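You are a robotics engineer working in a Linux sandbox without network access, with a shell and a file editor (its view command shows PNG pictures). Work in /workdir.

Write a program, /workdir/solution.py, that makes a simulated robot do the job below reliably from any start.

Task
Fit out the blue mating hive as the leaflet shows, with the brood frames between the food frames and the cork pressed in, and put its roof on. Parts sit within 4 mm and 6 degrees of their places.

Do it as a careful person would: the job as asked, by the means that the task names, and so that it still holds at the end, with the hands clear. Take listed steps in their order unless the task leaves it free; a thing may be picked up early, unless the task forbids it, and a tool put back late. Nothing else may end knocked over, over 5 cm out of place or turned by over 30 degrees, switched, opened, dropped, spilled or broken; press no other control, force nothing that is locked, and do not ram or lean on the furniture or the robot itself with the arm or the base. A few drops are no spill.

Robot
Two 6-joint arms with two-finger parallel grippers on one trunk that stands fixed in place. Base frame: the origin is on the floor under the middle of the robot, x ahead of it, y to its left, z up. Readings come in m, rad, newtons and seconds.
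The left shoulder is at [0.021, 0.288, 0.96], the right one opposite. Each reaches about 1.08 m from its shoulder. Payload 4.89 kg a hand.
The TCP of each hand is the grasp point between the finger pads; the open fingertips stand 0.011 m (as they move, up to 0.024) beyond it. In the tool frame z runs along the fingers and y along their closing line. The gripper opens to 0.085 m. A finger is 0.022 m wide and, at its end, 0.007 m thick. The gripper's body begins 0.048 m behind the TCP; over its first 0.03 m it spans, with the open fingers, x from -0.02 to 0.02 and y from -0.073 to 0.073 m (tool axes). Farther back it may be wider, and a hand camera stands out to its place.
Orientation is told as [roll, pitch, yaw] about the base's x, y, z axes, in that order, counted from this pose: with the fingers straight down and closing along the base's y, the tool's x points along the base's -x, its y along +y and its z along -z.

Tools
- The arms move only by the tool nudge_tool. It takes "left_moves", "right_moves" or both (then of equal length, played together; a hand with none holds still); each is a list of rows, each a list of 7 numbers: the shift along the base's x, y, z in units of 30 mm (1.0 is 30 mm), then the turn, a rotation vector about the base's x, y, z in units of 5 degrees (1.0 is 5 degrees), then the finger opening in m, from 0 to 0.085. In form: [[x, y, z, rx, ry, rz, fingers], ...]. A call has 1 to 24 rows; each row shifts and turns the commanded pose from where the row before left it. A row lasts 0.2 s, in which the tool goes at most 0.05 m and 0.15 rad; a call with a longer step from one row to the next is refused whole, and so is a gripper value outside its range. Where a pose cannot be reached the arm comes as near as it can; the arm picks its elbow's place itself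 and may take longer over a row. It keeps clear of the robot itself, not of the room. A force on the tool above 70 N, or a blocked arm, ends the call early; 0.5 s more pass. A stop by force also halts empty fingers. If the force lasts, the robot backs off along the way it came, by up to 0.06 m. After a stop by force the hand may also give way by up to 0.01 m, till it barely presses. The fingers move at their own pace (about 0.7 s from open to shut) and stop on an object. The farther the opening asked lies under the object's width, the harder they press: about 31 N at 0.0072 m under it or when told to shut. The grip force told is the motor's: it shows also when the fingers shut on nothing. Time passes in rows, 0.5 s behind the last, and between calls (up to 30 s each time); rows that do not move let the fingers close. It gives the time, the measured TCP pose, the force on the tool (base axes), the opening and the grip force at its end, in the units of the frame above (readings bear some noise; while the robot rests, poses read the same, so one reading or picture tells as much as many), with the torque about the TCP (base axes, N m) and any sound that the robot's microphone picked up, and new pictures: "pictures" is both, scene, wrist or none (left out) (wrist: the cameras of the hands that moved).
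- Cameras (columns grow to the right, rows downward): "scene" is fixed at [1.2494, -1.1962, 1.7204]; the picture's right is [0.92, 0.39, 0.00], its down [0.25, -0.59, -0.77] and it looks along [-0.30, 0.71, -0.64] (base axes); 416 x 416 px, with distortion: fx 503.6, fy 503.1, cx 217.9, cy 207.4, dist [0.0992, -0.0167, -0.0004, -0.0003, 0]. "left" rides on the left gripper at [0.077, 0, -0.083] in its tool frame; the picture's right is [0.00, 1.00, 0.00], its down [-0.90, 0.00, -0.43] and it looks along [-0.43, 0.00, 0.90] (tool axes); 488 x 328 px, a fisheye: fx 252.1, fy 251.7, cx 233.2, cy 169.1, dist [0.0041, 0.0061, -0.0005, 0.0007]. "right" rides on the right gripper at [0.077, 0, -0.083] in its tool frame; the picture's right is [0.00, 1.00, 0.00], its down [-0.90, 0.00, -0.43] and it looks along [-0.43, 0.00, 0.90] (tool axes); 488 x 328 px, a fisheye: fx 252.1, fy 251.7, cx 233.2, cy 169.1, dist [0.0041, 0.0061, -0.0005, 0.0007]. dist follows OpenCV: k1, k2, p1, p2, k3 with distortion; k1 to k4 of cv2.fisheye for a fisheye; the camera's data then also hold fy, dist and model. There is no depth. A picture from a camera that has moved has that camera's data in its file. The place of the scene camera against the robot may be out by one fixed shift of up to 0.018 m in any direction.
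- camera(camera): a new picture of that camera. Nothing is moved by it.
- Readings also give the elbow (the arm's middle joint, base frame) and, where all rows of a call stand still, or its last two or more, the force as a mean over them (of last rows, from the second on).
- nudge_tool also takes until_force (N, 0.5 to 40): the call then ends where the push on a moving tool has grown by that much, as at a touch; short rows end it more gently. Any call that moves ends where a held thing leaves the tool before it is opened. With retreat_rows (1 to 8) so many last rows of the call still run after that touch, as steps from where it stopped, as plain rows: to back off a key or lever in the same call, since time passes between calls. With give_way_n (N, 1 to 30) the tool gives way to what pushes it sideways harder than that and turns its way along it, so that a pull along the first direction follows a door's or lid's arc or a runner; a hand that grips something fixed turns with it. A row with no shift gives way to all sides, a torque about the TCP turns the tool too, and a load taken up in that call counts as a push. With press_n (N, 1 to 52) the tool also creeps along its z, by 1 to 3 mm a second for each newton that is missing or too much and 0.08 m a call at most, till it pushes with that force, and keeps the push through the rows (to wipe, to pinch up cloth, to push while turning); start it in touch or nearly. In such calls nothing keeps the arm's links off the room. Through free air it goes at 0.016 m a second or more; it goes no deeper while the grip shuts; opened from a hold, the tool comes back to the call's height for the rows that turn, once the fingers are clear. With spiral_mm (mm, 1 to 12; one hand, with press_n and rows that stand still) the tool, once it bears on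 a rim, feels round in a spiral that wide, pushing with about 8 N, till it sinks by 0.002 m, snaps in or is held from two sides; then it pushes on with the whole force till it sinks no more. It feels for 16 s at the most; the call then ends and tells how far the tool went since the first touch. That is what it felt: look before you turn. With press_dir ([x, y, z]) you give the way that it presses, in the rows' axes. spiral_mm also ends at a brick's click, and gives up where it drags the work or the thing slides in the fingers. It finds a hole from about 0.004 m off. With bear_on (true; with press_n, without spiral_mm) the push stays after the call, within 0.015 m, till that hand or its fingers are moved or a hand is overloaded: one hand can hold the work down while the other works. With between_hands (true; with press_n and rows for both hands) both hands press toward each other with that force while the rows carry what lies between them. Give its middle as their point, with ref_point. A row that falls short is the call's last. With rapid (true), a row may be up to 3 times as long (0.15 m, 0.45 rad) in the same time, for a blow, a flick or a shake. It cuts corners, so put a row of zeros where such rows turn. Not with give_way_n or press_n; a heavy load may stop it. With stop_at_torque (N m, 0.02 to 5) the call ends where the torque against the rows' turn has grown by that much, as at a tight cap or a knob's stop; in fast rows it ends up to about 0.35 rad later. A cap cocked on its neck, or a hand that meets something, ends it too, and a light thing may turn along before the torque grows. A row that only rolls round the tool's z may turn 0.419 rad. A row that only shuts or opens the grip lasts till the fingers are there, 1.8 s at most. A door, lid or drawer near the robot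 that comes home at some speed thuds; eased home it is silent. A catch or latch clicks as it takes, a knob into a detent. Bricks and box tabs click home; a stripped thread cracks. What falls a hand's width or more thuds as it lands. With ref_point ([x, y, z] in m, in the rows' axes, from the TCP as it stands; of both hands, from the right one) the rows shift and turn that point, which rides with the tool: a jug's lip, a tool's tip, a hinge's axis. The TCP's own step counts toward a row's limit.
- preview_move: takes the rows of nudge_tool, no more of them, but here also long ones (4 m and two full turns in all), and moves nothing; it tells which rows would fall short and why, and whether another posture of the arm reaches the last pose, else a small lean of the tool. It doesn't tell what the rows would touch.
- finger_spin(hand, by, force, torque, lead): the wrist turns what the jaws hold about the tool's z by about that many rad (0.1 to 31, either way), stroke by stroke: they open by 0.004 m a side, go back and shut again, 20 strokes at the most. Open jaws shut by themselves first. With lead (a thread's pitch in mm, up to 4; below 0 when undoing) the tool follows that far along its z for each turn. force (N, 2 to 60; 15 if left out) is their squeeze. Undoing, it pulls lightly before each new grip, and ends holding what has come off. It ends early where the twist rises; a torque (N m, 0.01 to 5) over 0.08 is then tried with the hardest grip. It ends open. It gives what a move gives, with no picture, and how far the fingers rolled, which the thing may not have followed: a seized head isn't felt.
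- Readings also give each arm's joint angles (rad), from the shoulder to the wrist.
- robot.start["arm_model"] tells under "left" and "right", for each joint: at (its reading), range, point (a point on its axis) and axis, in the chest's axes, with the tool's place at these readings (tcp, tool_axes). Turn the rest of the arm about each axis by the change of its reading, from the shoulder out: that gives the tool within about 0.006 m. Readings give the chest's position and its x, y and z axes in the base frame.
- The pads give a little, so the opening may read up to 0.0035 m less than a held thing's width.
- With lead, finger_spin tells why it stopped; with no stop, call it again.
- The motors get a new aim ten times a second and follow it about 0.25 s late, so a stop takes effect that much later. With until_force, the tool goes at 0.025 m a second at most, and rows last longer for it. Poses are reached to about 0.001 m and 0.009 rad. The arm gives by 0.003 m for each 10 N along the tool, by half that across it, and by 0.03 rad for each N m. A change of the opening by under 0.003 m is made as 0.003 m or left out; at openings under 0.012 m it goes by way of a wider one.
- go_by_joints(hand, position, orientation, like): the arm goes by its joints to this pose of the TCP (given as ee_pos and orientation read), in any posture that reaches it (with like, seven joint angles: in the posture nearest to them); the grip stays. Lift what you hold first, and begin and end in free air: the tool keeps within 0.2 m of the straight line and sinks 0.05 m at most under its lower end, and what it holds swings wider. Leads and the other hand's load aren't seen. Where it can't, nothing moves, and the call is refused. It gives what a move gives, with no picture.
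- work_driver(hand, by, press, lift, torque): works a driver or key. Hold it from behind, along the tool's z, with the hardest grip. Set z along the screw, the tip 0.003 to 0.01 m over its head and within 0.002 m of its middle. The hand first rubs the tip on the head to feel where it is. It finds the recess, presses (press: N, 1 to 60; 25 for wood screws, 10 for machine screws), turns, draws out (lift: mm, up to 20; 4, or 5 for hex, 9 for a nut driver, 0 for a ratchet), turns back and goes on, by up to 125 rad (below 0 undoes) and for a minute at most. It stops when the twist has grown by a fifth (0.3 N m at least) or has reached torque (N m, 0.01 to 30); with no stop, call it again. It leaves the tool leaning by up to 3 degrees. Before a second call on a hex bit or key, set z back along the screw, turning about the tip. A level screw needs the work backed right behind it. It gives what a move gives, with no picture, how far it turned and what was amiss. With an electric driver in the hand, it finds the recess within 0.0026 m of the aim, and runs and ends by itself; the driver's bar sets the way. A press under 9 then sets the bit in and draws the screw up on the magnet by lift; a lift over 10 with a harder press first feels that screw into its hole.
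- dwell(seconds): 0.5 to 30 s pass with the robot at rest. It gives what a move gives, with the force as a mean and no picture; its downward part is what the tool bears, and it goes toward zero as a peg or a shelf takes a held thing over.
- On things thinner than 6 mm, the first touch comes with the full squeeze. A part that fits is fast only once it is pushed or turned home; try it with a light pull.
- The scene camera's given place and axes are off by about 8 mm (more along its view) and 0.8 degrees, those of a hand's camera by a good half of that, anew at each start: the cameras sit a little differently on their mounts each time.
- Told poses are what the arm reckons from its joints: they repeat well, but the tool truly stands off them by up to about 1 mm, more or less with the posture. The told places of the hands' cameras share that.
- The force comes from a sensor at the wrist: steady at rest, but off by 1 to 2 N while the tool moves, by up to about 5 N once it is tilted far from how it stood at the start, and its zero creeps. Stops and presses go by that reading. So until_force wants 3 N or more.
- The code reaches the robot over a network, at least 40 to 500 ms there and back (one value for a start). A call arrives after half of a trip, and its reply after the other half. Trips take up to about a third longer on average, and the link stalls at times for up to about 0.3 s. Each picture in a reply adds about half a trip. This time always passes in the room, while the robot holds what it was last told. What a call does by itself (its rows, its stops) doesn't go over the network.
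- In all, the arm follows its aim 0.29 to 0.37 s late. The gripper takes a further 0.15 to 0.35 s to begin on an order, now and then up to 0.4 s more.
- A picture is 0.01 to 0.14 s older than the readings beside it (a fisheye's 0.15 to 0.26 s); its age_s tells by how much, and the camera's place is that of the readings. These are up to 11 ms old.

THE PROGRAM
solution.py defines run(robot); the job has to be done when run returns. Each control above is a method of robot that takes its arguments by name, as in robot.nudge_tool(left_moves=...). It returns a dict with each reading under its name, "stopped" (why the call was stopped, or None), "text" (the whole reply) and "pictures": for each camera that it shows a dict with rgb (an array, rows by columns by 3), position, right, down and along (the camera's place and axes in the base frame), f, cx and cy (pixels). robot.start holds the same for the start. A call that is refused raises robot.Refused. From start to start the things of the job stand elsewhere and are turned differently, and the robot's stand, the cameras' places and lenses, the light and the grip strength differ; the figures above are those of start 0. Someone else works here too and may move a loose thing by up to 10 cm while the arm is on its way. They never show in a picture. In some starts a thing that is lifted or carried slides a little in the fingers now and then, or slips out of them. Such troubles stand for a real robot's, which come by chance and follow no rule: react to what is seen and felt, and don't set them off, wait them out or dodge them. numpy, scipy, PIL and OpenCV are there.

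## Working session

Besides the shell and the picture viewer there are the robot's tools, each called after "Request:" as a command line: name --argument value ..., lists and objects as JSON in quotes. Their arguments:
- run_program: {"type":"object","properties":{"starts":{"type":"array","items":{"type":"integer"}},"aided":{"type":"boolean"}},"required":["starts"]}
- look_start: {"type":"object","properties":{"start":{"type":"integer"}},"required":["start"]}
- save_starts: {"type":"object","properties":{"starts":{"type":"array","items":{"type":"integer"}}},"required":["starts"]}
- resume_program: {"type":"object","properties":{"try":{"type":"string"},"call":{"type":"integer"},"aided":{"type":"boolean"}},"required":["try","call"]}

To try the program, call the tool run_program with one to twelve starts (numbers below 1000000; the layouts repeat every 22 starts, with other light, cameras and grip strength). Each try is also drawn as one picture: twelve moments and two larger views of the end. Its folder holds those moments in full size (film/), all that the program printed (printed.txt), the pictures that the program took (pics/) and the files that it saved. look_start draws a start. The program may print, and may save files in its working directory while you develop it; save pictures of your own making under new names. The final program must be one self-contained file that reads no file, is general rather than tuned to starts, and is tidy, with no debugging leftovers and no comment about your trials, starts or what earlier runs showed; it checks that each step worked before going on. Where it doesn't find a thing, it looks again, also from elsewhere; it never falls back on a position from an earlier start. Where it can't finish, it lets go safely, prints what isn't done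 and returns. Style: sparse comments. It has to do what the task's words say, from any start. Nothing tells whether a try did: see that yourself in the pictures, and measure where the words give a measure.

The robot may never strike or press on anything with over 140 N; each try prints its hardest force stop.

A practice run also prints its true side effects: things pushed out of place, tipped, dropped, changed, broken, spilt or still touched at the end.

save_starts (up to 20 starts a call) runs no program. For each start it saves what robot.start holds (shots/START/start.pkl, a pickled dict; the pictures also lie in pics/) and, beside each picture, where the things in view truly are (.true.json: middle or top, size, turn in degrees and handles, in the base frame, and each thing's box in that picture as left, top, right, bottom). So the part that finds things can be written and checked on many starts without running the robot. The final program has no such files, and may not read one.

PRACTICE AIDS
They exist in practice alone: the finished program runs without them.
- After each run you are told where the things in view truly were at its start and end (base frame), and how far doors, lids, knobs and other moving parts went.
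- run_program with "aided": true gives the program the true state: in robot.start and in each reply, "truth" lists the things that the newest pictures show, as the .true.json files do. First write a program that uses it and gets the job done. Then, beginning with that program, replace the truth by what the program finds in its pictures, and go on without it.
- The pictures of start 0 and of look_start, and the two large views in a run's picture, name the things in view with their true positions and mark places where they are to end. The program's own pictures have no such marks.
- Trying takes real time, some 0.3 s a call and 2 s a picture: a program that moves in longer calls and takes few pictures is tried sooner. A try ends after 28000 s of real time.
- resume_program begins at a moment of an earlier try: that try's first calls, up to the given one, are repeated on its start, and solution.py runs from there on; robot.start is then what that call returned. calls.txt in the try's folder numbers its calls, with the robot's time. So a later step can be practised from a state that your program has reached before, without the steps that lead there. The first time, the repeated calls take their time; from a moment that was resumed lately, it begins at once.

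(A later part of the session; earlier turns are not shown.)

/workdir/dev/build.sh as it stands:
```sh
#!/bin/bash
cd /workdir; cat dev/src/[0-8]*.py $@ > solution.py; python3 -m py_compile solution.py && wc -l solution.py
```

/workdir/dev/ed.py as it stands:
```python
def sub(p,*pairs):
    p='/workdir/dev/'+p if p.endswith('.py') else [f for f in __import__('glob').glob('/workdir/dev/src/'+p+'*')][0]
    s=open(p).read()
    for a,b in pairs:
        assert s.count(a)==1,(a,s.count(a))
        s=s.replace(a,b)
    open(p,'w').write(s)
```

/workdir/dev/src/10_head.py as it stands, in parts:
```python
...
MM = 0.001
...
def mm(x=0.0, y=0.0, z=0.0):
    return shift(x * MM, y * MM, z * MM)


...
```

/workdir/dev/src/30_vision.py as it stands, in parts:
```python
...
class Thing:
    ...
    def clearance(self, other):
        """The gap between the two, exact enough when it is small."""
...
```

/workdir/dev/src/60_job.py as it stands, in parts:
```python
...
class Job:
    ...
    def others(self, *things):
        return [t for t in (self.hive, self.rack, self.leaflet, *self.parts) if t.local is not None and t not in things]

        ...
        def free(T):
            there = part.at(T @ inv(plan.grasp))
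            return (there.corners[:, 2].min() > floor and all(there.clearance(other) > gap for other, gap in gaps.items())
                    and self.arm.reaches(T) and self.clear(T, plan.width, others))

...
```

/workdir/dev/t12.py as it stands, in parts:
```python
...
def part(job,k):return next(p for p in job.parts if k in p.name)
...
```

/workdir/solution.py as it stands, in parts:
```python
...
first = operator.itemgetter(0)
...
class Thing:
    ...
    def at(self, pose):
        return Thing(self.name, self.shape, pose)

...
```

```bash
cd /workdir && sed -n 381,860p dev/src/60_job.py
```

```text
    def plan(self, part, pose):
        """A grip that works both at this pose and at the part's seat."""
        grips = self.grips(part, pose, [hold for hold in part.holds if hold.cost < 100], self.LEANS)
        for plan in itertools.islice(grips, 300):
            for seat in part.seats():
                entry = part.base.pose @ part.entry(seat)
                above = self.lifted(entry @ plan.grasp, apply(inv(plan.grasp), part.shape.corners))
                if (part.shape is SLIDE or self.arm.reaches(above)) and self.suits(part, plan, entry, plan.width + 0.004):
                    return plan._replace(seat=seat)
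        return None

    # -------- taking and letting go

    def lower(self, distance, step=0.0015):
        """Gently down, till something stops the hand."""
        self.arm.slide(-UP * distance, step=step, until_force=4)

    def reach_in(self, T, way, skim):
        """Goes to the pose against its way out; tells whether it got there. To skim is to stay just over the floor."""
        for _ in range(2):
            self.arm.move(shift(*way) @ T, until_force=self.BUMP)
        self.arm.slide((T - self.arm.pose)[:3, 3], step=0.003, until_force=4)
        if self.arm.stopped and norm((T - self.arm.pose)[:3, 3]) > 0.004:
            return False
        if skim:
            self.lower(0.008)
            self.arm.slide(UP * 0.002)
        return True

    def holding(self, plan):
        return abs(self.arm.gap - plan.width) < 0.004 and self.arm.gap > MM

    def take(self, part, plan, views):
        """Has a close look and grips. A part that is hard to see from close by is taken if it is found there twice."""
        before = part.pose
        part.tried[plan.kind] += 1
        self.travel(shift(*plan.way + UP * 0.015) @ before @ plan.grasp, grip=plan.opening, look=True)
        close = self.view()
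        twice = self.doubted is not None and norm((self.doubted - before)[:3, 3]) < 0.003
        if not (self.refit(part, [close]) or twice) or norm((part.pose - before)[:2, 3]) > 0.008:
            self.doubted = before
            raise Trouble(f'the {part.name} is no longer where it was')
        self.refit(part, [*views, close])
        target = part.pose @ plan.grasp
        if there := self.reach_in(target, plan.way, skim=np.ptp(part.corners[:, 2]) < 0.012):
            self.arm.fingers(max(0.0, plan.width - 0.012))
        if not (there and self.holding(plan)):
            self.arm.fingers(plan.opening)
            self.arm.move(shift(*plan.way) @ target, until_force=self.BUMP)
            raise Trouble(f'the {part.name} was not gripped')
        self.hand.pose, self.source = self.arm.pose, part.pose
        part.home = part.pose if part.home is None else part.home
        part.ride(self.hand)
        part.local, part.level, self.held, self.grip = inv(plan.grasp), None, part, plan
        if not plan.windings:
            return self.arm.slide(plan.way, step=0.01)
        self.arm.move(*(self.hand.pose @ bend for bend in plan.windings), step=0.01, until_force=1.5 * self.BUMP)
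        if self.arm.stopped:
            self.let_go()
            raise Trouble(f'the {part.name} is caught')

    def check_hold(self, view):
        """Measures how the part sits between the fingers, which leave it free to slide and to swing."""
        part, plan = self.held, self.grip
        if not self.holding(plan):
            raise Trouble(f'the {part.name} left the fingers')
        pivot = plan.grasp @ shift(z=fingertip(plan.width) - 0.005)
        pads, units = self.hand.pose @ inv(plan.grasp) @ pivot, np.repeat([MM, DEG], 3)
        slack = (1.5, 1, 1.2, 0.3, 0.3, 0.01) if part.shape.round else (1.5, 1, 1.2, 1, 0.8, 0.7)
        others = self.others(part)
        before = (departure(inv(pads) @ part.pose @ pivot) / units)[::2]

        def outline(pose):
            traced = trace(view, part.at(pose), others, 2)
            return 1 + (traced.outline.sum() if traced else 0)

        def rated(x, z, swing):
            found = fit(part.at(pads @ mm(x, 0, z) @ turn(y=swing * DEG) @ inv(pivot)), [view], others, slack, pivot=pivot)
            x, y, z, twist, swing, _ = departure(inv(pads) @ found.pose @ pivot) / units
            slid = min(((x - before[0]) / 4) ** 2 + ((z - before[1]) / 3) ** 2, 0.5 + (x / 4) ** 2 + (z / 3) ** 2)
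            likely = (1 - 0.15 * min(1, slid)) * (1 - 0.45 * min(1, (swing / 10) ** 2))
            likely *= np.exp(-(y / 4) ** 2 - (twist / 6) ** 2)
            likely *= min(1, 1.2 * outline(found.pose) / outline(pads @ inv(pivot)))
            return likely * agreement(found, [view], others), found.pose

        starts = [before, (0, 0, 0), (2.5, 0, 0), (-2.5, 0, 0)]
        starts += [(*pads[2, :3:2] * -sink, 0) for sink in (-3, 4, 8)] + [(0, 0, 5), (0, 0, -5)] * (not part.shape.round)
        score, pose = best(rated(*start) for start in starts)
        if part.tumbled and score < 1.1 * self.FOUND and not part.shape.round:
            starts = itertools.product((-6, -2, 2, 6), (-2, 2, 6, 10), range(-72, 73, 8))
            score, pose = best([(score, pose), *(rated(*start) for start in starts)])
        if score > self.GLIMPSED:
            part.pose = shift(*self.hand.pose[:3, 0] * part.bevel) @ pose

    def let_go(self):
        self.hand.pose = self.arm.pose
        self.held.ride(None)
        self.held.tumbled, self.held = False, None
        self.arm.fingers(min(max(self.arm.gap, self.grip.width) + 0.007, 0.085))
        self.arm.slide(steepest(self.arm.pose) * 0.05, step=0.015)

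    def set_down(self, pose, rest):
        """Lets go of the part at a pose from which it comes to rest; feels for the way in if it is stopped short."""
        part = self.held
        self.travel(self.raised(pose @ inv(part.local)), look=True)
        self.check_hold(self.view())
        T = pose @ inv(part.local)
        self.arm.move(self.raised(T))
        for aside in self.DITHER[:9]:
            if any(aside):
                self.arm.slide(UP * 0.005)
                self.trim(shift(*pose[:2, :2] @ aside * MM, self.arm.pose[2, 3] - T[2, 3]) @ T)
            self.lower(self.arm.pose[2, 3] - T[2, 3] + 0.01, step=0.003)
            if self.arm.pose[2, 3] - T[2, 3] < 0.004:
                break
        self.let_go()
        part.pose = rest

    def free_hand(self):
        """What is still held goes back to where it was taken from; what has fallen is to be looked for below."""
        part = self.held
        if part:
            self.arm.send([], hold=5)
            if self.holding(self.grip):
                grip = self.grip._replace(grasp=inv(part.local))
                options = self.stagings(part, [grip], itertools.chain([self.source], self.spots(part)), 45 * DEG)
                return self.set_down(*next(options, (grip, self.source, self.source))[1:])
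            self.let_go()
            part.pose = part.shape.resting(part.pose, TABLE)

    # -------- making a part easier to take

    def awkwardness(self, part, pose):
        """Grows with the lean that the hand needs, and most if no grip gets the part to its seat."""
        plan = self.plan(part, pose)
        return 2 if plan is None else max(0, tilt_of(plan.grasp @ DOWN) - 36 * DEG)

    def pull_in(self, part):
        """Slides a bulky part that lies flat to where it is easier to take, if there is such a place."""
        if part.shape not in BULKY or tilt_of(part.pose) > 15 * DEG or part.corners[:, 2].min() > TABLE + 0.015:
            return False
        if (now := self.awkwardness(part, part.pose)) < 0.3:
            return False
        rated = [(self.awkwardness(part, shift(*way * 0.7) @ part.pose), way) for way in self.ways(part, 0.12)]
        return self.drag(part, [way for then, way in sorted(rated, key=first) if then < now - 0.1])

    def loosen(self, part, views):
        """Brings a part that no grip gets to its seat into a better lie; where it stays put, by other means each time."""
        place = tuple(np.rint(part.middle[:2] / 0.02))
        failures = part.tried[place]
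        part.tried[place] += 1

        def wind():
            wound = (self.wind_out(part, plan, failures) for plan in self.any_grips(part, straight=False)[:6])
            return any(self.regrip(part, views, [plan]) for plan in wound if plan)

        means = [lambda: self.dislodge(part, self.ways(part, 0.16), failures // 3), wind,
                 lambda: self.dislodge(part, self.ways(part, 0.12, brushing=True), failures // 3)]
        return (self.regrip(part, views, self.any_grips(part, straight=True))
                or any(means[(failures + k) % 3]() for k in range(3)))

    def any_grips(self, part, straight):
        """One grip of each kind that is in reach and has not failed too often."""
        grips = {}
        for plan in itertools.islice(self.grips(part, part.pose, part.holds, range(-180, 180, 10), straight), 300):
            grips.setdefault(plan.kind, plan)
        return [plan for plan in grips.values() if part.tried[plan.kind] < 3]

    def regrip(self, part, views, grips):
        """Takes the part and puts it down afresh, best so that one grip then gets it to its seat; tells whether it did."""
        options = [option for slant in (0, 45 * DEG) if grips
                   for option in itertools.islice(self.stagings(part, grips, self.spots(part), slant), 30)]
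        if options:
            plan, pose, rest = next((option for option in options if self.plan(part, option[2])), options[-1])
            self.take(part, plan, views)
            self.set_down(pose, rest)
        return bool(options)

    def stagings(self, part, grips, spots, slant):
        """For each spot: a grip, the pose to let go at (slanted if need be) and the pose that the part tips over to."""
        for spot in spots:
            middle, floor = shift(*apply(spot, part.shape.middle)), part.at(spot).corners[:, 2].min()
            for plan in grips:
                rest = min((spot @ spin for spin in part.spins), key=lambda P: round((P @ plan.grasp)[2, 2], 1))
                T = rest @ plan.grasp
                pose, excess = rest, tilt_of(T @ DOWN) - 55 * DEG
                if slant and excess < slant and floor < TABLE + 0.012:
                    tip = turn(*unit(np.cross(UP, T[:3, 2])) * max(excess, 0))
                    pose = part.shape.resting(middle @ tip @ inv(middle) @ rest, floor)
                    lowest = apply(pose @ plan.grasp, gripper(round(plan.opening / MM)).corners)[:, 2].min()
                    pose = shift(z=np.clip(floor + 0.002 - lowest, 0, 0.015)) @ pose
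                if self.suits(part, plan, pose, plan.opening):
                    yield plan, pose, rest
                    break

    def wind_out(self, part, plan, seed):
        """The plan with bends, found at random, that lead the gripped part out from under what would catch it; or None."""
        start, others, rng = part.pose @ plan.grasp, self.others(part), np.random.default_rng(seed)
        gaps = {other: min(MM, part.clearance(other) - MM / 2) for other in others}
        floor = part.corners[:, 2].min() - MM / 2

        def free(T):
            there = part.at(T @ inv(plan.grasp))
            return (there.corners[:, 2].min() > floor and all(there.clearance(other) > gap for other, gap in gaps.items())
                    and self.arm.reaches(T) and self.clear(T, plan.width, others))

        def advanced(T, step, count):
            for _ in range(count):
                if not free(ahead := shift(*step[:3]) @ T @ turn(*step[3:])):
                    break
                T = ahead
            return T

        paths, patience = [[advanced(start, np.r_[UP * 0.004, 0, 0, 0], 3)]], time.process_time() + 8
        while time.process_time() < patience:
            path = max((paths[k] for k in rng.integers(len(paths), size=2)), key=lambda path: path[-1][2, 3] - 0.01 * len(path))
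            step = unit(rng.normal(size=6) + [0, 0, 0.5, 0, 0, 0]) * np.repeat([0.006, 0.08], 3)
            bend = advanced(path[-1], step, 8)
            if bend is not path[-1]:
                top = advanced(bend, np.r_[UP * 0.008, 0, 0, 0], 30)
                if top[2, 3] > self.lifted(top, apply(inv(plan.grasp), part.shape.corners))[2, 3] - 0.02:
                    return plan._replace(windings=[inv(start) @ T for T in (*path, bend)])
                paths.append([*path, bend])
        return None

    def dislodge(self, part, ways, failures):
        """Slides the part toward more room, as far as the hand can go along; in another manner after each failure."""
        ways = sorted(ways, key=lambda way: -min(self.room(part.middle + way, part), 0.09))[failures:][:8]
        ways = [way * share for way in ways for share in (1, 0.6, 0.35) if norm(way) * share > 0.025]
        flat = not part.shape.round and part.corners[:, 2].max() < TABLE + 0.06 and failures % 2 == 0
        return (flat or part.shape in BULKY) and self.drag(part, ways) or any(self.push(part, way) for way in ways)

    def ways(self, part, longest, brushing=False):
        """Ways to slide a part, the short ones and those toward the robot first; if it may brush past things, it ends free."""
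        inward, margin = -self.arm.outward(part.middle), 0.015 if part.shape in BULKY else 0.002
        gaps = {other: min(margin, part.at(mm(z=4) @ part.pose).clearance(other) - MM) for other in self.others(part)}
        for length, angle in itertools.product((0.04, 0.06, 0.09, 0.12, 0.16), sorted(range(-160, 181, 20), key=abs)):
            way = apply(turn(z=angle * DEG), inward * length)
            if length <= longest and self.over_table(part.middle + way) > min(0.05, self.over_table(part.middle)) and all(
                    part.at(shift(*way * k + UP * 0.004) @ part.pose).clearance(other) > gap
                    for k in ([1] if brushing else [1, 0.75, 0.5, 0.25]) for other, gap in gaps.items()):
                yield way

    def pressing_poses(self, part):
        """Free poses with the shut fingertips just over the part; upright ones near its middle first."""
        skin = part.shape.skin[part.shape.skin[:, 3:6] @ part.pose[2, :3] > 0.7]
        spots = apply(part.pose, skin[:, :3])
        aside = norm((spots - part.middle)[:, :2])
        near = (aside < 0.06) & ~part.hides(part.middle + UP, spots + UP * MM)
        spots = spots[near][np.argsort((aside + 2 * spots[:, 2])[near])]
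        outward = self.arm.outward(part.middle)
        yaws = [*np.arctan2(outward[1], outward[0]) + np.radians([0, 45, -45, 90]),
                *yaw_of(self.rack.pose) + np.radians([90, -90, 0, 180])]
        for tilt, spot, yaw in itertools.product(range(0, 46, 5), spots[::1 + len(spots) // 40], yaws):
            T = turn(*np.cross(outward, UP) * tilt * DEG) @ hand(yaw)
            T = shift(*spot + UP * (0.003 + 0.011 * np.sin(tilt * DEG))) @ T @ shift(z=-fingertip(0))
            if self.passable(T) and all(self.clear(shift(z=z) @ T, 0.0, self.others()) for z in (0, 0.025, 0.05, 0.075)):
                yield T

    def drag(self, part, ways):
        """Slides the part under the shut fingertips, the first of these ways that the hand can go; tells whether it did."""
        for way, T in itertools.product(ways, itertools.islice(self.pressing_poses(part), 300 * bool(ways))):
            if all(self.clear(shift(*way * k) @ T, 0.0, self.others(part)) for k in (1, 0.5, 0.75, 0.25)):
                self.travel(shift(z=0.015) @ T, grip=0.0)
                self.arm.fingers(0.0)
                self.lower(0.03)
                self.arm.send([(way * 0, way * 0)] * 3 + [(way / 12, way * 0)] * 12, press_n=13, press_dir=[0, 0, -1])
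                self.arm.slide(UP * 0.05, step=0.01)
                part.pose = shift(*way) @ part.pose
                return True
        return False

    def push(self, part, way):
        """Shoves the part along with the shut fingertips; tells whether there was room for them behind it."""
        for tilt, bearing, yaw in itertools.product((0, 25, 45), range(0, 360, 45), range(0, 360, 90)):
            T = shift(*part.middle) @ turn(z=bearing * DEG) @ turn(y=tilt * DEG) @ hand(yaw * DEG) @ shift(z=-fingertip(0))
            T = gripper(0).resting(T, part.corners[:, 2].min() + 0.004)
            while Thing('hand', gripper(0), T).clearance(part) < 0.004:
                T = shift(*unit(way) * -0.005) @ T
            stroke = [shift(*way * k) @ T for k in (1, 0.75, 0.5, 0.25)]
            if self.arm.reaches(T, *stroke) and all(self.clear(P, 0.0, self.others(part)) for P in stroke):
                if (out := self.way_out(T, 0.0, self.others())) is not None:
                    self.travel(shift(*out) @ T, grip=0.0)
                    self.arm.fingers(0.0)
                    if self.reach_in(T, out, skim=True):
                        self.arm.slide(way, step=0.005, until_force=4)
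                        part.pose = shift(*(self.arm.pose - T)[:2, 3]) @ part.pose
                    self.arm.move(T, shift(*out) @ T, until_force=self.BUMP)
                    return True
        return False

    def spots(self, part):
        """Free poses to put the part down at: where it first stood, then on the table with the most room around."""
        if part.home is not None and norm((part.home - part.pose)[:3, 3]) > 0.01:
            yield part.home
        others = self.others(part)
        places = [p for p in part.middle[:2] + np.mgrid[-12:13, -12:13].reshape(2, -1).T * 0.04 if self.over_table(p) > 0.03]
        for place in sorted(places, key=lambda p: 0.1 * norm(p - self.arm.base[:2]) - self.room(p, part))[:25]:
            for rest, yaw in itertools.product(part.rests, range(0, 360, 30)):
                pose = turn(z=yaw * DEG) @ rest @ shift(*-part.shape.middle)
                pose = part.shape.resting(shift(*place) @ pose, self.floor_at([*place, TABLE]))
                there = part.at(mm(z=6) @ pose)
                if self.over_table(there.corners) > -0.02 and all(there.clearance(other) > 0.005 for other in others):
                    yield pose

    # -------- placing

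    def aim(self, rise, aside=(0, 0)):
        """The tool pose that holds the part this far over its place. With the slide, the hand leans clear of the wall."""
        part = self.held
        for lean in range(10 if part.shape is SLIDE else 1):
            T = part.entry(self.grip.seat) @ turn(x=lean * DEG) @ inv(part.local)
            if part.shape is not SLIDE or Thing('hand', gripper(28), self.hive.pose @ T).clearance(self.hive) > 0.5 * MM:
                break
        return shift(z=rise) @ part.base.pose @ mm(*aside) @ T

    def glance(self, T, thing):
        """A pose near this one from which the camera sees much of the thing, past what the hand holds."""
        self.arm.send([], look=True)
        view, edges, outward = self.view(), thing.shape.edges[::3], self.arm.outward(T[:3, 3])
        rated = [(0, T)]
        for back, aside, rise in itertools.product((0, 0.06, 0.12, 0.18), (-0.18, -0.09, 0, 0.09, 0.18), (0, 0.06, 0.12)):
            P = self.raised(shift(*np.cross(UP, outward) * aside - outward * back + UP * rise) @ T)
            load = self.held.at(P @ self.held.local)
            if self.arm.reaches(P) and self.over_table(load.middle) > 0.04:
                seen = view.moved(P @ inv(self.arm.pose)).shows(apply(thing.pose, edges[:, :3]), thing, [load])
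                rated.append((abs(edges[seen, 3:5]).sum(0).prod(), P))
        return best(rated)[1]

    def sight(self):
        """From the last picture, updates the held part and its base; tells whether that is in sight."""
        view = self.view()
        self.check_hold(view)
        seen = self.follow(self.anchor, [view])
        if self.held.base is not self.anchor:
            self.refit(self.held.base, [view])
        return seen

    def trim(self, target):
        """Goes to the tool pose, with the held part's origin as near to its aim as the arm steps."""
        self.arm.move(target)
        for _ in range(3):
            error = ((target - self.arm.pose) @ self.held.local)[:3, 3] * [1, 1, 0]
            if abs(error).max() < 0.55 * MM:
                break
            self.arm.slide(np.rint(error / MM) * MM)

    def place(self):
        """Lowers the held part into its seat by sight, and by feel where it catches."""
        part, rise = self.held, self.held.mouth
        above = self.raised(self.aim(rise))
        for aside in (part.shape in BULKY, True):
            self.travel(self.glance(above, self.anchor) if aside else above, look=True)
            if self.sight():
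                break
        else:
            raise Trouble('the hive is not in sight')
        if not self.arm.reaches(self.aim(rise), spare=-0.01) or tilt_of(self.aim(rise) @ DOWN) > 70 * DEG:
            raise Trouble(f'the {part.name} has swung in the fingers')
        off_wall = -4 * (part.shape is SLIDE)
        self.arm.move(self.raised(self.aim(rise, (0, 3 * off_wall))))
        self.arm.move(self.aim(rise, (0, off_wall)), step=0.02, until_force=6)
        if self.arm.stopped:
            self.arm.slide(UP * 0.015)
            rise = ((self.arm.pose - self.aim(0)) @ part.local)[2, 3]
        over_rim, within, stops = iter(self.DITHER), iter(self.DITHER), []
        while aside := next(over_rim if (on_rim := part.shape is SLIDE or rise > 0.025) else within, None):
            self.arm.send([], look=True)
            if part.shape in BULKY:
                self.check_hold(self.view())
            else:
                self.sight()
            self.trim(self.aim(rise, np.multiply(aside[::-1] if on_rim else aside, 1 + (part.shape is ROOF))))
            self.lower(rise + (0.0 if part.shape is SLIDE else 0.012))
            height = ((self.arm.pose - self.aim(0)) @ part.local)[2, 3]
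            stops += [height] * (not on_rim)
            if height < part.leeway or len(stops) > 7 and height < min(0.015, min(stops) + MM):
                return self.let_go()
            rise = height + 0.005
            self.arm.slide(UP * 0.005)
        raise Trouble(f'the {part.name} does not go in')

    def touch(self, T):
        """The height at which the fingertips meet something under this pose."""
        self.arm.move(shift(z=T[2, 3] - self.arm.pose[2, 3]) @ self.arm.pose, T, step=0.01)
        self.lower(0.04)
        return self.arm.pose[2, 3]

    def press(self, part):
        """Pushes the part home with the shut fingertips, unless it stands cocked; tells by touch whether it is home."""
        top = apply(part.nearest_seat(), [0, 0, part.shape.corners[:, 2].max()])
        yaws = yaw_of(self.arm.pose @ DOWN) + np.arange(4) * np.pi / 2
        poses = [shift(*top + UP * 0.02) @ hand(yaw) @ shift(z=-fingertip(0)) for yaw in yaws]
        above = next((T for T in poses if self.passable(T)), poses[0])
        self.travel(above, grip=0.0)
        self.arm.fingers(0.0)
        floor = self.touch(shift(*self.hive.pose[:3, 1] * 0.03) @ above)
        height = self.touch(above) - floor
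        for _ in range(2 * int(0.009 < height < 0.0185)):
            self.arm.send([], hold=8, press_n=40)
            height = self.touch(above) - floor
            if height < 0.014:
                break
        self.arm.slide(UP * 0.06)
        self.arm.fingers(0.05)
        return 0.009 < height < 0.014

    def seated(self, part):
        """Whether the part is seen to sit in its place; in doubt, it is looked at from elsewhere too."""
        guesses = [inv(part.base.pose) @ part.nearest_seat(), part.local]
        views = []
        for T in [self.arm.pose] * (part.shape not in BULKY) + self.outlooks(part)[:2]:
            views += self.look_from(T)
            if not views:
                continue
            self.refit(self.anchor, views)
            poses = [part.base.pose @ guess for guess in guesses]
            if self.match(part, poses, views, self.GLIMPSED) and part.miss() < part.tolerance:
                return True
        return False

    # -------- the steps

    def attempt(self, part, doubt):
        views = self.find(part, doubt)
        if part.miss() > 0.7 * part.tolerance:
            if self.pull_in(part):
                raise Trouble(f'the {part.name} lies out of the way')
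            plan = self.plan(part, part.pose)
            if plan is None:
                moved = self.loosen(part, views)
                raise Trouble(f'the {part.name} lies the wrong way' if moved else f'no grip reaches the {part.name}')
            self.take(part, plan, views)
            self.place()
        part.ride(part.base)
        if not (self.press(part) if part.shape is CORK else self.seated(part)):
            raise Trouble(f'the {part.name} does not sit right')
        part.level = part.nearest_seat()[2, 3]
        part.pose = upright(part.pose, part.level)

    def install(self, part):
        deadline = self.arm.reply['time_s'] + self.PATIENCE
        for tried in itertools.count():
            try:
                if tried or part.shape is ROOF:
                    self.free_hand()
                    self.follow(self.anchor, self.look_from(*self.outlooks(self.anchor)[:2]))
                self.attempt(part, doubt=max(0, tried - 1))
                break
            except (Trouble, self.robot.Refused) as trouble:
                if tried >= self.TRIES or self.arm.reply['time_s'] > deadline:
                    raise Hopeless(trouble) from None
        if part.shape is COVER:
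            part.ride(None)
            self.hive.ride(part)
            self.anchor = part

    def withdraw(self):
        for _ in range(3):
            with contextlib.suppress(Trouble, self.robot.Refused):
                self.free_hand()
                return self.travel(shift(0.5, -0.3, 1.1) @ hand(), grip=0.085)


def run(robot):
    job = Job(robot)
    left = list(job.parts)
    try:
        job.survey()
        while left:
            job.install(left[0])
            left.pop(0)
    except Hopeless as reason:
        print(f'Stopped: {reason}. Not fitted: {", ".join(part.name for part in left)}.')
    job.withdraw()
```

```bash
cd /workdir && python3 - <<'E'
import sys
sys.path.insert(0,'/workdir/dev')
from ed import sub
sub('60',("""                                     for yaw, distance, lean in self.ROUND))
""","""                                     for yaw, distance, lean in self.ROUND))
            if not views:
                break
"""),("    except Hopeless as reason:\n        print(","    except (Hopeless, robot.Refused) as reason:\n        print("))
E
awk 'length>125 {print FILENAME": "FNR": "length}' dev/src/*.py; python3 -m pyflakes dev/src/60_job.py 2>/dev/null | head -3; dev/build.sh; python3 -m pyflakes solution.py 2>&1 | head
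```

```text
dev/src/60_job.py: 598: 128
dev/src/60_job.py: 616: 127
1608 solution.py
python3.13: No module named pyflakes
```

```bash
cd /workdir && python3 - <<'E'
import sys
sys.path.insert(0,'/workdir/dev')
from ed import sub
sub('60',("""            path = max((paths[k] for k in rng.integers(len(paths), size=2)), key=lambda path: path[-1][2, 3] - 0.01 * len(path))
""","""            rivals = [paths[k] for k in rng.integers(len(paths), size=2)]
            path = max(rivals, key=lambda path: path[-1][2, 3] - 0.01 * len(path))
"""),("""        gaps = {other: min(margin, part.at(mm(z=4) @ part.pose).clearance(other) - MM) for other in self.others(part)}
""","""        gaps = {other: min(margin, part.at(mm(z=4) @ part.pose).clearance(other) - MM) for other in self.others(part)}
"""))
E
awk 'length>125 {print FILENAME": "FNR": "length": "$0}' dev/src/*.py
```

```text
dev/src/60_job.py: 617: 127:         """Ways to slide a part, the short ones and those toward the robot first; if it may brush past things, it ends free."""
```

```bash
cd /workdir && python3 - <<'E'
import sys
sys.path.insert(0,'/workdir/dev')
from ed import sub
sub('60',('''"""Ways to slide a part, the short ones and those toward the robot first; if it may brush past things, it ends free."""''','''"""Ways to slide a part to a free place, the short ones and those toward the robot first."""'''))
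E
dev/build.sh; cp -r dev/src dev/old/src_043; cp solution.py dev/old/solution_043.py; grep -c "print(" solution.py
```

```text
1609 solution.py
1
```

Request:
run_program --starts '[225,226,227,228,229,230,231,232,233,234,235,236]'

```text
start 225: the program ran to its end; ended at 653 s after 250 calls; force stops 0; side effects: none; picture: runs/043_start225/film.png
truly, at the start (base frame, m): hive body middle [0.768, -0.356, 0.809], turned 64.0 degrees; frame feeder middle [0.654, -0.161, 0.813], turned -42.0 degrees; queen excluder middle [0.62, -0.13, 0.811], turned -42.0 degrees; food frame middle [0.507, -0.028, 0.814], turned -42.0 degrees; brood frame middle [0.565, -0.08, 0.814], turned -42.0 degrees; brood frame middle [0.594, -0.107, 0.814], turned -42.0 degrees; food frame middle [0.536, -0.054, 0.814], turned -42.0 degrees; feeder lid middle [0.567, -0.247, 0.764], turned -23.0 degrees; entrance slide middle [0.473, -0.186, 0.786], turned -42.0 degrees; inner cover middle [0.935, -0.664, 0.765], turned 128.0 degrees; queen cell holder middle [0.525, -0.198, 0.769], turned 162.0 degrees; hive roof middle [1.097, -0.504, 0.782], turned -26.0 degrees; vent cork middle [0.439, -0.108, 0.762], turned -42.0 degrees; frame rack middle [0.547, -0.138, 0.795], turned -42.0 degrees
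truly, at the end (base frame, m): hive body middle [0.767, -0.357, 0.809], turned 64.0 degrees; frame feeder middle [0.725, -0.414, 0.817], turned 64.0 degrees; queen excluder middle [0.737, -0.391, 0.815], turned 64.0 degrees; food frame middle [0.787, -0.287, 0.818], turned 64.0 degrees; brood frame middle [0.773, -0.315, 0.818], turned 64.0 degrees; brood frame middle [0.76, -0.342, 0.818], turned 64.0 degrees; food frame middle [0.746, -0.371, 0.818], turned 64.0 degrees; feeder lid middle [0.725, -0.414, 0.856], turned -116.0 degrees; entrance slide middle [0.818, -0.381, 0.788], turned 64.0 degrees; inner cover middle [0.755, -0.351, 0.881], turned 64.0 degrees; queen cell holder middle [0.75, -0.286, 0.875], turned -140.0 degrees; hive roof middle [0.755, -0.35, 0.892], turned -116.0 degrees; vent cork middle [0.729, -0.405, 0.882], turned 23.0 degrees; frame rack middle [0.547, -0.138, 0.795], turned -42.0 degrees

start 226: the program ran to its end; ended at 757 s after 308 calls; force stops 0; side effects: none; picture: runs/043_start226/film.png
truly, at the start (base frame, m): hive body middle [0.795, -0.306, 0.809], turned 117.0 degrees; frame feeder middle [0.686, -0.113, 0.813], turned -45.0 degrees; queen excluder middle [0.653, -0.08, 0.811], turned -45.0 degrees; food frame middle [0.546, 0.027, 0.814], turned -45.0 degrees; brood frame middle [0.601, -0.028, 0.814], turned -45.0 degrees; brood frame middle [0.629, -0.056, 0.814], turned -45.0 degrees; food frame middle [0.573, -0.001, 0.814], turned -45.0 degrees; feeder lid middle [0.521, -0.236, 0.762], turned 163.0 degrees; entrance slide middle [0.504, -0.129, 0.786], turned -45.0 degrees; inner cover middle [0.941, -0.561, 0.765], turned -46.0 degrees; queen cell holder middle [0.485, -0.157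, 0.769], turned -121.0 degrees; hive roof middle [1.091, -0.444, 0.782], turned -36.0 degrees; vent cork middle [0.474, -0.049, 0.762], turned -45.0 degrees; frame rack middle [0.58, -0.085, 0.795], turned -45.0 degrees
truly, at the end (base frame, m): hive body middle [0.793, -0.307, 0.809], turned 117.0 degrees; frame feeder middle [0.813, -0.375, 0.817], turned 117.0 degrees; queen excluder middle [0.8, -0.351, 0.815], turned 117.0 degrees; food frame middle [0.749, -0.249, 0.818], turned 117.0 degrees; brood frame middle [0.777, -0.304, 0.818], turned 117.0 degrees; brood frame middle [0.763, -0.276, 0.818], turned 117.0 degrees; food frame middle [0.79, -0.332, 0.818], turned 117.0 degrees; feeder lid middle [0.813, -0.375, 0.856], turned -63.0 degrees; entrance slide middle [0.843, -0.282, 0.788], turned 117.0 degrees; inner cover middle [0.782, -0.312, 0.881], turned 117.0 degrees; queen cell holder middle [0.728, -0.276, 0.875], turned -4.0 degrees; hive roof middle [0.782, -0.312, 0.892], turned -63.0 degrees; vent cork middle [0.809, -0.366, 0.882], turned 89.0 degrees; frame rack middle [0.58, -0.085, 0.795], turned -45.0 degrees

start 227: the program ran to its end; ended at 750 s after 268 calls; force stops 0; side effects: none; picture: runs/043_start227/film.png
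truly, at the start (base frame, m): hive body middle [0.857, -0.16, 0.809], turned 82.0 degrees; frame feeder middle [0.733, -0.03, 0.813], turned -46.0 degrees; queen excluder middle [0.701, 0.003, 0.811], turned -46.0 degrees; food frame middle [0.595, 0.111, 0.814], turned -46.0 degrees; brood frame middle [0.649, 0.056, 0.814], turned -46.0 degrees; brood frame middle [0.677, 0.028, 0.814], turned -46.0 degrees; food frame middle [0.622, 0.084, 0.814], turned -46.0 degrees; feeder lid middle [0.595, -0.169, 0.762], turned 131.0 degrees; entrance slide middle [0.551, -0.044, 0.786], turned -46.0 degrees; inner cover middle [1.007, -0.481, 0.765], turned -61.0 degrees; queen cell holder middle [0.563, -0.096, 0.769], turned -97.0 degrees; hive roof middle [1.099, -0.284, 0.782], turned -50.0 degrees; vent cork middle [0.522, 0.036, 0.762], turned -46.0 degrees; frame rack middle [0.628, -0.001, 0.795], turned -46.0 degrees
truly, at the end (base frame, m): hive body middle [0.857, -0.16, 0.809], turned 82.0 degrees; frame feeder middle [0.835, -0.227, 0.817], turned 82.0 degrees; queen excluder middle [0.838, -0.2, 0.815], turned 82.0 degrees; food frame middle [0.854, -0.087, 0.818], turned 81.0 degrees; brood frame middle [0.847, -0.148, 0.818], turned 82.0 degrees; brood frame middle [0.85, -0.117, 0.818], turned 82.0 degrees; food frame middle [0.841, -0.179, 0.818], turned 82.0 degrees; feeder lid middle [0.834, -0.227, 0.856], turned -98.0 degrees; entrance slide middle [0.912, -0.168, 0.788], turned 82.0 degrees; inner cover middle [0.845, -0.158, 0.881], turned 82.0 degrees; queen cell holder middle [0.821, -0.098, 0.875], turned -15.0 degrees; hive roof middle [0.845, -0.158, 0.892], turned -98.0 degrees; vent cork middle [0.836, -0.217, 0.882], turned 38.0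 degrees

start 228: the program ran to its end; ended at 718 s after 260 calls; force stops 0; side effects: none; picture: runs/043_start228/film.png
truly, at the start (base frame, m): hive body middle [0.815, -0.343, 0.809], turned -47.0 degrees; frame feeder middle [0.721, -0.148, 0.813], turned -45.0 degrees; queen excluder middle [0.689, -0.116, 0.811], turned -45.0 degrees; food frame middle [0.581, -0.008, 0.814], turned -45.0 degrees; brood frame middle [0.636, -0.064, 0.814], turned -45.0 degrees; brood frame middle [0.664, -0.091, 0.814], turned -45.0 degrees; food frame middle [0.609, -0.036, 0.814], turned -45.0 degrees; feeder lid middle [0.646, -0.246, 0.764], turned -112.0 degrees; entrance slide middle [0.54, -0.165, 0.786], turned -45.0 degrees; inner cover middle [0.995, -0.628, 0.765], turned -49.0 degrees; queen cell holder middle [0.545, -0.253, 0.761], turned -107.0 degrees; hive roof middle [1.079, -0.423, 0.78], turned 42.0 degrees; vent cork middle [0.509, -0.085, 0.762], turned -45.0 degrees; frame rack middle [0.615, -0.12, 0.795], turned -45.0 degrees
truly, at the end (base frame, m): hive body middle [0.816, -0.343, 0.809], turned -48.0 degrees; frame feeder middle [0.777, -0.283, 0.817], turned -48.0 degrees; queen excluder middle [0.797, -0.302, 0.815], turned -48.0 degrees; food frame middle [0.874, -0.387, 0.818], turned -48.0 degrees; brood frame middle [0.853, -0.364, 0.818], turned -48.0 degrees; brood frame middle [0.832, -0.342, 0.818], turned -48.0 degrees; food frame middle [0.811, -0.318, 0.818], turned -48.0 degrees; feeder lid middle [0.778, -0.283, 0.856], turned 132.0 degrees; entrance slide middle [0.775, -0.38, 0.788], turned -47.0 degrees; inner cover middle [0.826, -0.334, 0.881], turned -48.0 degrees; queen cell holder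 middle [0.888, -0.353, 0.875], turned -127.0 degrees; hive roof middle [0.826, -0.335, 0.892], turned -48.0 degrees; vent cork middle [0.786, -0.29, 0.882], turned -91.0 degrees; frame rack middle [0.615, -0.12, 0.795], turned -45.0 degrees

start 229: the program ran to its end; ended at 1100 s after 346 calls; force stops 0; side effects: none; picture: runs/043_start229/film.png
truly, at the start (base frame, m): hive body middle [0.801, -0.268, 0.809], turned -84.0 degrees; frame feeder middle [0.721, -0.078, 0.813], turned -45.0 degrees; queen excluder middle [0.689, -0.045, 0.811], turned -45.0 degrees; food frame middle [0.581, 0.062, 0.814], turned -45.0 degrees; brood frame middle [0.636, 0.007, 0.814], turned -45.0 degrees; brood frame middle [0.664, -0.021, 0.814], turned -45.0 degrees; food frame middle [0.609, 0.035, 0.814], turned -45.0 degrees; feeder lid middle [0.59, -0.183, 0.764], turned -173.0 degrees; entrance slide middle [0.54, -0.094, 0.786], turned -45.0 degrees; inner cover middle [0.968, -0.546, 0.765], turned -47.0 degrees; queen cell holder middle [0.66, -0.141, 0.769], turned -55.0 degrees; hive roof middle [1.103, -0.371, 0.781], turned 136.0 degrees; vent cork middle [0.509, -0.014, 0.762], turned -45.0 degrees; frame rack middle [0.615, -0.049, 0.795], turned -45.0 degrees
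truly, at the end (base frame, m): hive body middle [0.802, -0.268, 0.809], turned -84.0 degrees; frame feeder middle [0.808, -0.197, 0.817], turned -85.0 degrees; queen excluder middle [0.812, -0.224, 0.815], turned -85.0 degrees; food frame middle [0.822, -0.338, 0.818], turned -85.0 degrees; brood frame middle [0.819, -0.307, 0.818], turned -85.0 degrees; brood frame middle [0.816, -0.277, 0.818], turned -85.0 degrees; food frame middle [0.814, -0.246, 0.818], turned -84.0 degrees; feeder lid middle [0.807, -0.197, 0.856], turned -85.0 degrees; entrance slide middle [0.746, -0.273, 0.788], turned -84.0 degrees; inner cover middle [0.815, -0.266, 0.881], turned -84.0 degrees; queen cell holder middle [0.852, -0.319, 0.875], turned -24.0 degrees; hive roof middle [0.815, -0.266, 0.892], turned 95.0 degrees; vent cork middle [0.809, -0.206, 0.882], turned -129.0 degrees; frame rack middle [0.615, -0.049, 0.795], turned -45.0 degrees

start 230: the program ran to its end; ended at 667 s after 247 calls; force stops 0; side effects: none; picture: runs/043_start230/film.png
truly, at the start (base frame, m): hive body middle [0.883, -0.209, 0.809], turned 34.0 degrees; frame feeder middle [0.721, -0.078, 0.813], turned -45.0 degrees; queen excluder middle [0.689, -0.045, 0.811], turned -45.0 degrees; food frame middle [0.581, 0.062, 0.814], turned -45.0 degrees; brood frame middle [0.636, 0.007, 0.814], turned -45.0 degrees; brood frame middle [0.664, -0.02, 0.814], turned -45.0 degrees; food frame middle [0.609, 0.035, 0.814], turned -45.0 degrees; feeder lid middle [0.581, -0.14, 0.764], turned -41.0 degrees; entrance slide middle [0.54, -0.094, 0.786], turned -45.0 degrees; inner cover middle [0.94, -0.515, 0.765], turned 140.0 degrees; queen cell holder middle [0.458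, -0.037, 0.769], turned -49.0 degrees; hive roof middle [1.089, -0.35, 0.78], turned 163.0 degrees; vent cork middle [0.526, -0.011, 0.762], turned 20.0 degrees; frame rack middle [0.615, -0.049, 0.795], turned -45.0 degrees
truly, at the end (base frame, m): hive body middle [0.882, -0.208, 0.809], turned 34.0 degrees; frame feeder middle [0.816, -0.235, 0.817], turned 34.0 degrees; queen excluder middle [0.839, -0.222, 0.815], turned 34.0 degrees; food frame middle [0.935, -0.158, 0.818], turned -147.0 degrees; brood frame middle [0.909, -0.175, 0.818], turned 34.0 degrees; brood frame middle [0.883, -0.191, 0.818], turned 34.0 degrees; food frame middle [0.857, -0.209, 0.818], turned 34.0 degrees; feeder lid middle [0.816, -0.236, 0.856], turned 34.0 degrees; entrance slide middle [0.913, -0.254, 0.788], turned 34.0 degrees; inner cover middle [0.875, -0.197, 0.881], turned 34.0 degrees; queen cell holder middle [0.905, -0.14, 0.875], turned 58.0 degrees; hive roof middle [0.874, -0.197, 0.892], turned -146.0 degrees; vent cork middle [0.825, -0.23, 0.882], turned 52.0 degrees; frame rack middle [0.615, -0.049, 0.795], turned -45.0 degrees

start 231: the program ran to its end; ended at 750 s after 259 calls; force stops 0; side effects: none; picture: runs/043_start231/film.png
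truly, at the start (base frame, m): hive body middle [0.818, -0.24, 0.809], turned 49.0 degrees; frame feeder middle [0.758, -0.044, 0.813], turned -44.0 degrees; queen excluder middle [0.725, -0.012, 0.811], turned -44.0 degrees; food frame middle [0.616, 0.094, 0.814], turned -44.0 degrees; brood frame middle [0.672, 0.039, 0.814], turned -44.0 degrees; brood frame middle [0.7, 0.012, 0.814], turned -44.0 degrees; food frame middle [0.644, 0.067, 0.814], turned -44.0 degrees; feeder lid middle [0.677, -0.169, 0.764], turned 82.0 degrees; entrance slide middle [0.576, -0.063, 0.786], turned -44.0 degrees; inner cover middle [0.977, -0.449, 0.765], turned -39.0 degrees; queen cell holder middle [0.538, -0.066, 0.769], turned 81.0 degrees; hive roof middle [1.101, -0.347, 0.782], turned -39.0 degrees; vent cork middle [0.545, 0.017, 0.762], turned -44.0 degrees; frame rack middle [0.651, -0.017, 0.795], turned -44.0 degrees
truly, at the end (base frame, m): hive body middle [0.817, -0.239, 0.809], turned 49.0 degrees; frame feeder middle [0.761, -0.284, 0.817], turned 49.0 degrees; queen excluder middle [0.779, -0.263, 0.815], turned 49.0 degrees; food frame middle [0.853, -0.176, 0.818], turned 49.0 degrees; brood frame middle [0.834, -0.199, 0.818], turned 49.0 degrees; brood frame middle [0.814, -0.222, 0.818], turned 49.0 degrees; food frame middle [0.793, -0.247, 0.818], turned 49.0 degrees; feeder lid middle [0.761, -0.284, 0.856], turned -130.0 degrees; entrance slide middle [0.859, -0.276, 0.788], turned 49.0 degrees; inner cover middle [0.807, -0.229, 0.881], turned 49.0 degrees; queen cell holder middle [0.819, -0.165, 0.875], turned 132.0 degrees; hive roof middle [0.808, -0.229, 0.892], turned 49.0 degrees; vent cork middle [0.768, -0.275, 0.882], turned 6.0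 degrees

start 232: the program ran to its end; ended at 686 s after 270 calls; force stops 0; side effects: none; picture: runs/043_start232/film.png
truly, at the start (base frame, m): hive body middle [0.718, -0.356, 0.809], turned 107.0 degrees; frame feeder middle [0.644, -0.146, 0.813], turned -42.0 degrees; queen excluder middle [0.61, -0.116, 0.811], turned -42.0 degrees; food frame middle [0.496, -0.015, 0.814], turned -42.0 degrees; brood frame middle [0.554, -0.067, 0.814], turned -42.0 degrees; brood frame middle [0.584, -0.092, 0.814], turned -42.0 degrees; food frame middle [0.525, -0.041, 0.814], turned -42.0 degrees; feeder lid middle [0.545, -0.248, 0.764], turned 165.0 degrees; entrance slide middle [0.464, -0.173, 0.786], turned -42.0 degrees; inner cover middle [0.946, -0.628, 0.765], turned -64.0 degrees; queen cell holder middle [0.489, -0.139, 0.769], turned 142.0 degrees; hive roof middle [1.096, -0.555, 0.782], turned -64.0 degrees; vent cork middle [0.429, -0.095, 0.762], turned -42.0 degrees; frame rack middle [0.537, -0.124, 0.795], turned -42.0 degrees
truly, at the end (base frame, m): hive body middle [0.717, -0.356, 0.809], turned 107.0 degrees; frame feeder middle [0.725, -0.427, 0.817], turned 107.0 degrees; queen excluder middle [0.717, -0.401, 0.815], turned 107.0 degrees; food frame middle [0.684, -0.291, 0.818], turned 107.0 degrees; brood frame middle [0.692, -0.322, 0.818], turned 107.0 degrees; brood frame middle [0.702, -0.351, 0.818], turned 107.0 degrees; food frame middle [0.711, -0.38, 0.818], turned 106.0 degrees; feeder lid middle [0.725, -0.426, 0.856], turned 107.0 degrees; entrance slide middle [0.77, -0.34, 0.788], turned 107.0 degrees; inner cover middle [0.705, -0.359, 0.881], turned 107.0 degrees; queen cell holder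 middle [0.659, -0.315, 0.875], turned -111.0 degrees; hive roof middle [0.706, -0.359, 0.892], turned -73.0 degrees; vent cork middle [0.723, -0.417, 0.882], turned 81.0 degrees; frame rack middle [0.537, -0.124, 0.795], turned -42.0 degrees

start 233: the program ran to its end; ended at 736 s after 247 calls; force stops 0; side effects: none; picture: runs/043_start233/film.png
truly, at the start (base frame, m): hive body middle [0.758, -0.367, 0.809], turned 48.0 degrees; frame feeder middle [0.651, -0.148, 0.813], turned -45.0 degrees; queen excluder middle [0.618, -0.116, 0.811], turned -45.0 degrees; food frame middle [0.511, -0.008, 0.814], turned -45.0 degrees; brood frame middle [0.566, -0.064, 0.814], turned -45.0 degrees; brood frame middle [0.593, -0.091, 0.814], turned -45.0 degrees; food frame middle [0.538, -0.036, 0.814], turned -45.0 degrees; feeder lid middle [0.504, -0.276, 0.763], turned -27.0 degrees; entrance slide middle [0.469, -0.165, 0.786], turned -45.0 degrees; inner cover middle [0.938, -0.676, 0.765], turned 136.0 degrees; queen cell holder middle [0.444, -0.218, 0.761], turned 127.0 degrees; hive roof middle [1.115, -0.553, 0.782], turned 171.0 degrees; vent cork middle [0.438, -0.085, 0.762], turned -45.0 degrees; frame rack middle [0.544, -0.12, 0.795], turned -45.0 degrees; yellow t-shirt middle [0.831, 0.235, 0.777], its own corners (two of the hem, then the upper outer ends) [[0.81, 0.208, 0.747], [0.841, 0.221, 0.746], [0.934, 0.217, 0.746], [0.744, 0.287, 0.75]], the middle of its top edge [0.845, 0.28, 0.747], 19% lying open
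truly, at the end (base frame, m): hive body middle [0.758, -0.367, 0.809], turned 48.0 degrees; frame feeder middle [0.701, -0.411, 0.817], turned 48.0 degrees; queen excluder middle [0.719, -0.391, 0.815], turned 48.0 degrees; food frame middle [0.796, -0.305, 0.818], turned 48.0 degrees; brood frame middle [0.775, -0.328, 0.818], turned 48.0 degrees; brood frame middle [0.754, -0.35, 0.818], turned 48.0 degrees; food frame middle [0.734, -0.374, 0.818], turned 48.0 degrees; feeder lid middle [0.701, -0.411, 0.856], turned -131.0 degrees; entrance slide middle [0.799, -0.404, 0.788], turned 48.0 degrees; inner cover middle [0.748, -0.359, 0.881], turned 48.0 degrees; queen cell holder middle [0.762, -0.295, 0.875], turned 176.0 degrees; hive roof middle [0.747, -0.358, 0.892], turned -132.0 degrees; vent cork middle [0.708, -0.404, 0.882], turned 5.0 degrees; frame rack middle [0.544, -0.12, 0.795], turned -45.0 degrees

start 234: the program ran to its end; ended at 780 s after 287 calls; force stops 0; side effects: none; picture: runs/043_start234/film.png
truly, at the start (base frame, m): hive body middle [0.838, -0.313, 0.809], turned 67.0 degrees; frame feeder middle [0.721, -0.148, 0.813], turned -45.0 degrees; queen excluder middle [0.689, -0.116, 0.811], turned -45.0 degrees; food frame middle [0.581, -0.008, 0.814], turned -45.0 degrees; brood frame middle [0.636, -0.064, 0.814], turned -45.0 degrees; brood frame middle [0.664, -0.091, 0.814], turned -45.0 degrees; food frame middle [0.609, -0.036, 0.814], turned -45.0 degrees; feeder lid middle [0.631, -0.247, 0.764], turned 168.0 degrees; entrance slide middle [0.54, -0.165, 0.786], turned -45.0 degrees; inner cover middle [0.989, -0.638, 0.765], turned -45.0 degrees; queen cell holder middle [0.433, -0.103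, 0.753], turned 36.0 degrees; hive roof middle [1.107, -0.522, 0.782], turned -45.0 degrees; vent cork middle [0.509, -0.085, 0.762], turned -45.0 degrees; frame rack middle [0.615, -0.12, 0.795], turned -45.0 degrees
truly, at the end (base frame, m): hive body middle [0.836, -0.312, 0.809], turned 67.0 degrees; frame feeder middle [0.798, -0.371, 0.817], turned 67.0 degrees; queen excluder middle [0.807, -0.347, 0.815], turned 66.0 degrees; food frame middle [0.851, -0.241, 0.818], turned 67.0 degrees; brood frame middle [0.841, -0.27, 0.818], turned 67.0 degrees; brood frame middle [0.828, -0.298, 0.818], turned 67.0 degrees; food frame middle [0.815, -0.326, 0.818], turned 67.0 degrees; feeder lid middle [0.798, -0.371, 0.856], turned -113.0 degrees; entrance slide middle [0.887, -0.334, 0.788], turned 67.0 degrees; inner cover middle [0.824, -0.307, 0.881], turned 67.0 degrees; queen cell holder middle [0.817, -0.243, 0.875], turned -59.0 degrees; hive roof middle [0.824, -0.308, 0.892], turned 67.0 degrees; vent cork middle [0.801, -0.363, 0.882], turned 23.0 degrees; frame rack middle [0.615, -0.12, 0.795], turned -45.0 degrees

start 235: the program ran to its end; ended at 714 s after 264 calls; force stops 0; side effects: none; picture: runs/043_start235/film.png
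truly, at the start (base frame, m): hive body middle [0.817, -0.305, 0.809], turned -24.0 degrees; frame feeder middle [0.686, -0.184, 0.813], turned -45.0 degrees; queen excluder middle [0.653, -0.151, 0.811], turned -45.0 degrees; food frame middle [0.546, -0.044, 0.814], turned -45.0 degrees; brood frame middle [0.601, -0.099, 0.814], turned -45.0 degrees; brood frame middle [0.629, -0.126, 0.814], turned -45.0 degrees; food frame middle [0.573, -0.071, 0.814], turned -45.0 degrees; feeder lid middle [0.512, -0.29, 0.762], turned -39.0 degrees; entrance slide middle [0.504, -0.2, 0.786], turned -45.0 degrees; inner cover middle [0.889, -0.618, 0.765], turned -51.0 degrees; queen cell holder middle [0.422, -0.083, 0.761], turned -87.0 degrees; hive roof middle [1.018, -0.514, 0.782], turned -51.0 degrees; vent cork middle [0.474, -0.12, 0.762], turned -45.0 degrees; frame rack middle [0.58, -0.155, 0.795], turned -45.0 degrees
truly, at the end (base frame, m): hive body middle [0.818, -0.305, 0.809], turned -24.0 degrees; frame feeder middle [0.759, -0.265, 0.817], turned -24.0 degrees; queen excluder middle [0.784, -0.275, 0.815], turned -24.0 degrees; food frame middle [0.888, -0.323, 0.818], turned -24.0 degrees; brood frame middle [0.859, -0.311, 0.818], turned -24.0 degrees; brood frame middle [0.832, -0.298, 0.818], turned -24.0 degrees; food frame middle [0.803, -0.284, 0.818], turned -24.0 degrees; feeder lid middle [0.759, -0.266, 0.856], turned -24.0 degrees; entrance slide middle [0.795, -0.356, 0.788], turned -25.0 degrees; inner cover middle [0.824, -0.293, 0.881], turned -24.0 degrees; queen cell holder middle [0.888, -0.286, 0.875], turned -112.0 degrees; hive roof middle [0.823, -0.292, 0.892], turned 156.0 degrees; vent cork middle [0.769, -0.268, 0.882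], turned -70.0 degrees; frame rack middle [0.58, -0.155, 0.795], turned -45.0 degrees

start 236: the program ran to its end; ended at 993 s after 308 calls; force stops 0; side effects: none; picture: runs/043_start236/film.png
truly, at the start (base frame, m): hive body middle [0.786, -0.298, 0.809], turned 112.0 degrees; frame feeder middle [0.721, -0.078, 0.813], turned -45.0 degrees; queen excluder middle [0.689, -0.045, 0.811], turned -45.0 degrees; food frame middle [0.581, 0.062, 0.814], turned -45.0 degrees; brood frame middle [0.636, 0.007, 0.814], turned -45.0 degrees; brood frame middle [0.664, -0.021, 0.814], turned -45.0 degrees; food frame middle [0.609, 0.035, 0.814], turned -45.0 degrees; feeder lid middle [0.622, -0.167, 0.764], turned 68.0 degrees; entrance slide middle [0.54, -0.094, 0.786], turned -45.0 degrees; inner cover middle [1.017, -0.582, 0.765], turned -34.0 degrees; queen cell holder middle [0.541, -0.184, 0.761], turned 154.0 degrees; hive roof middle [1.073, -0.389, 0.782], turned -43.0 degrees; vent cork middle [0.509, -0.014, 0.762], turned -45.0 degrees; frame rack middle [0.615, -0.049, 0.795], turned -45.0 degrees
truly, at the end (base frame, m): hive body middle [0.786, -0.298, 0.809], turned 112.0 degrees; frame feeder middle [0.801, -0.367, 0.817], turned 112.0 degrees; queen excluder middle [0.791, -0.342, 0.815], turned 112.0 degrees; food frame middle [0.746, -0.236, 0.818], turned 113.0 degrees; brood frame middle [0.77, -0.294, 0.818], turned 112.0 degrees; brood frame middle [0.758, -0.265, 0.818], turned 112.0 degrees; food frame middle [0.782, -0.323, 0.818], turned 112.0 degrees; feeder lid middle [0.801, -0.367, 0.856], turned 112.0 degrees; entrance slide middle [0.837, -0.277, 0.788], turned 112.0 degrees; inner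 cover middle [0.774, -0.303, 0.881], turned 112.0 degrees; queen cell holder middle [0.723, -0.263, 0.875], turned -94.0 degrees; hive roof middle [0.775, -0.303, 0.892], turned -68.0 degrees; vent cork middle [0.797, -0.359, 0.882], turned 84.0 degrees; frame rack middle [0.615, -0.049, 0.795], turned -45.0 degrees
```

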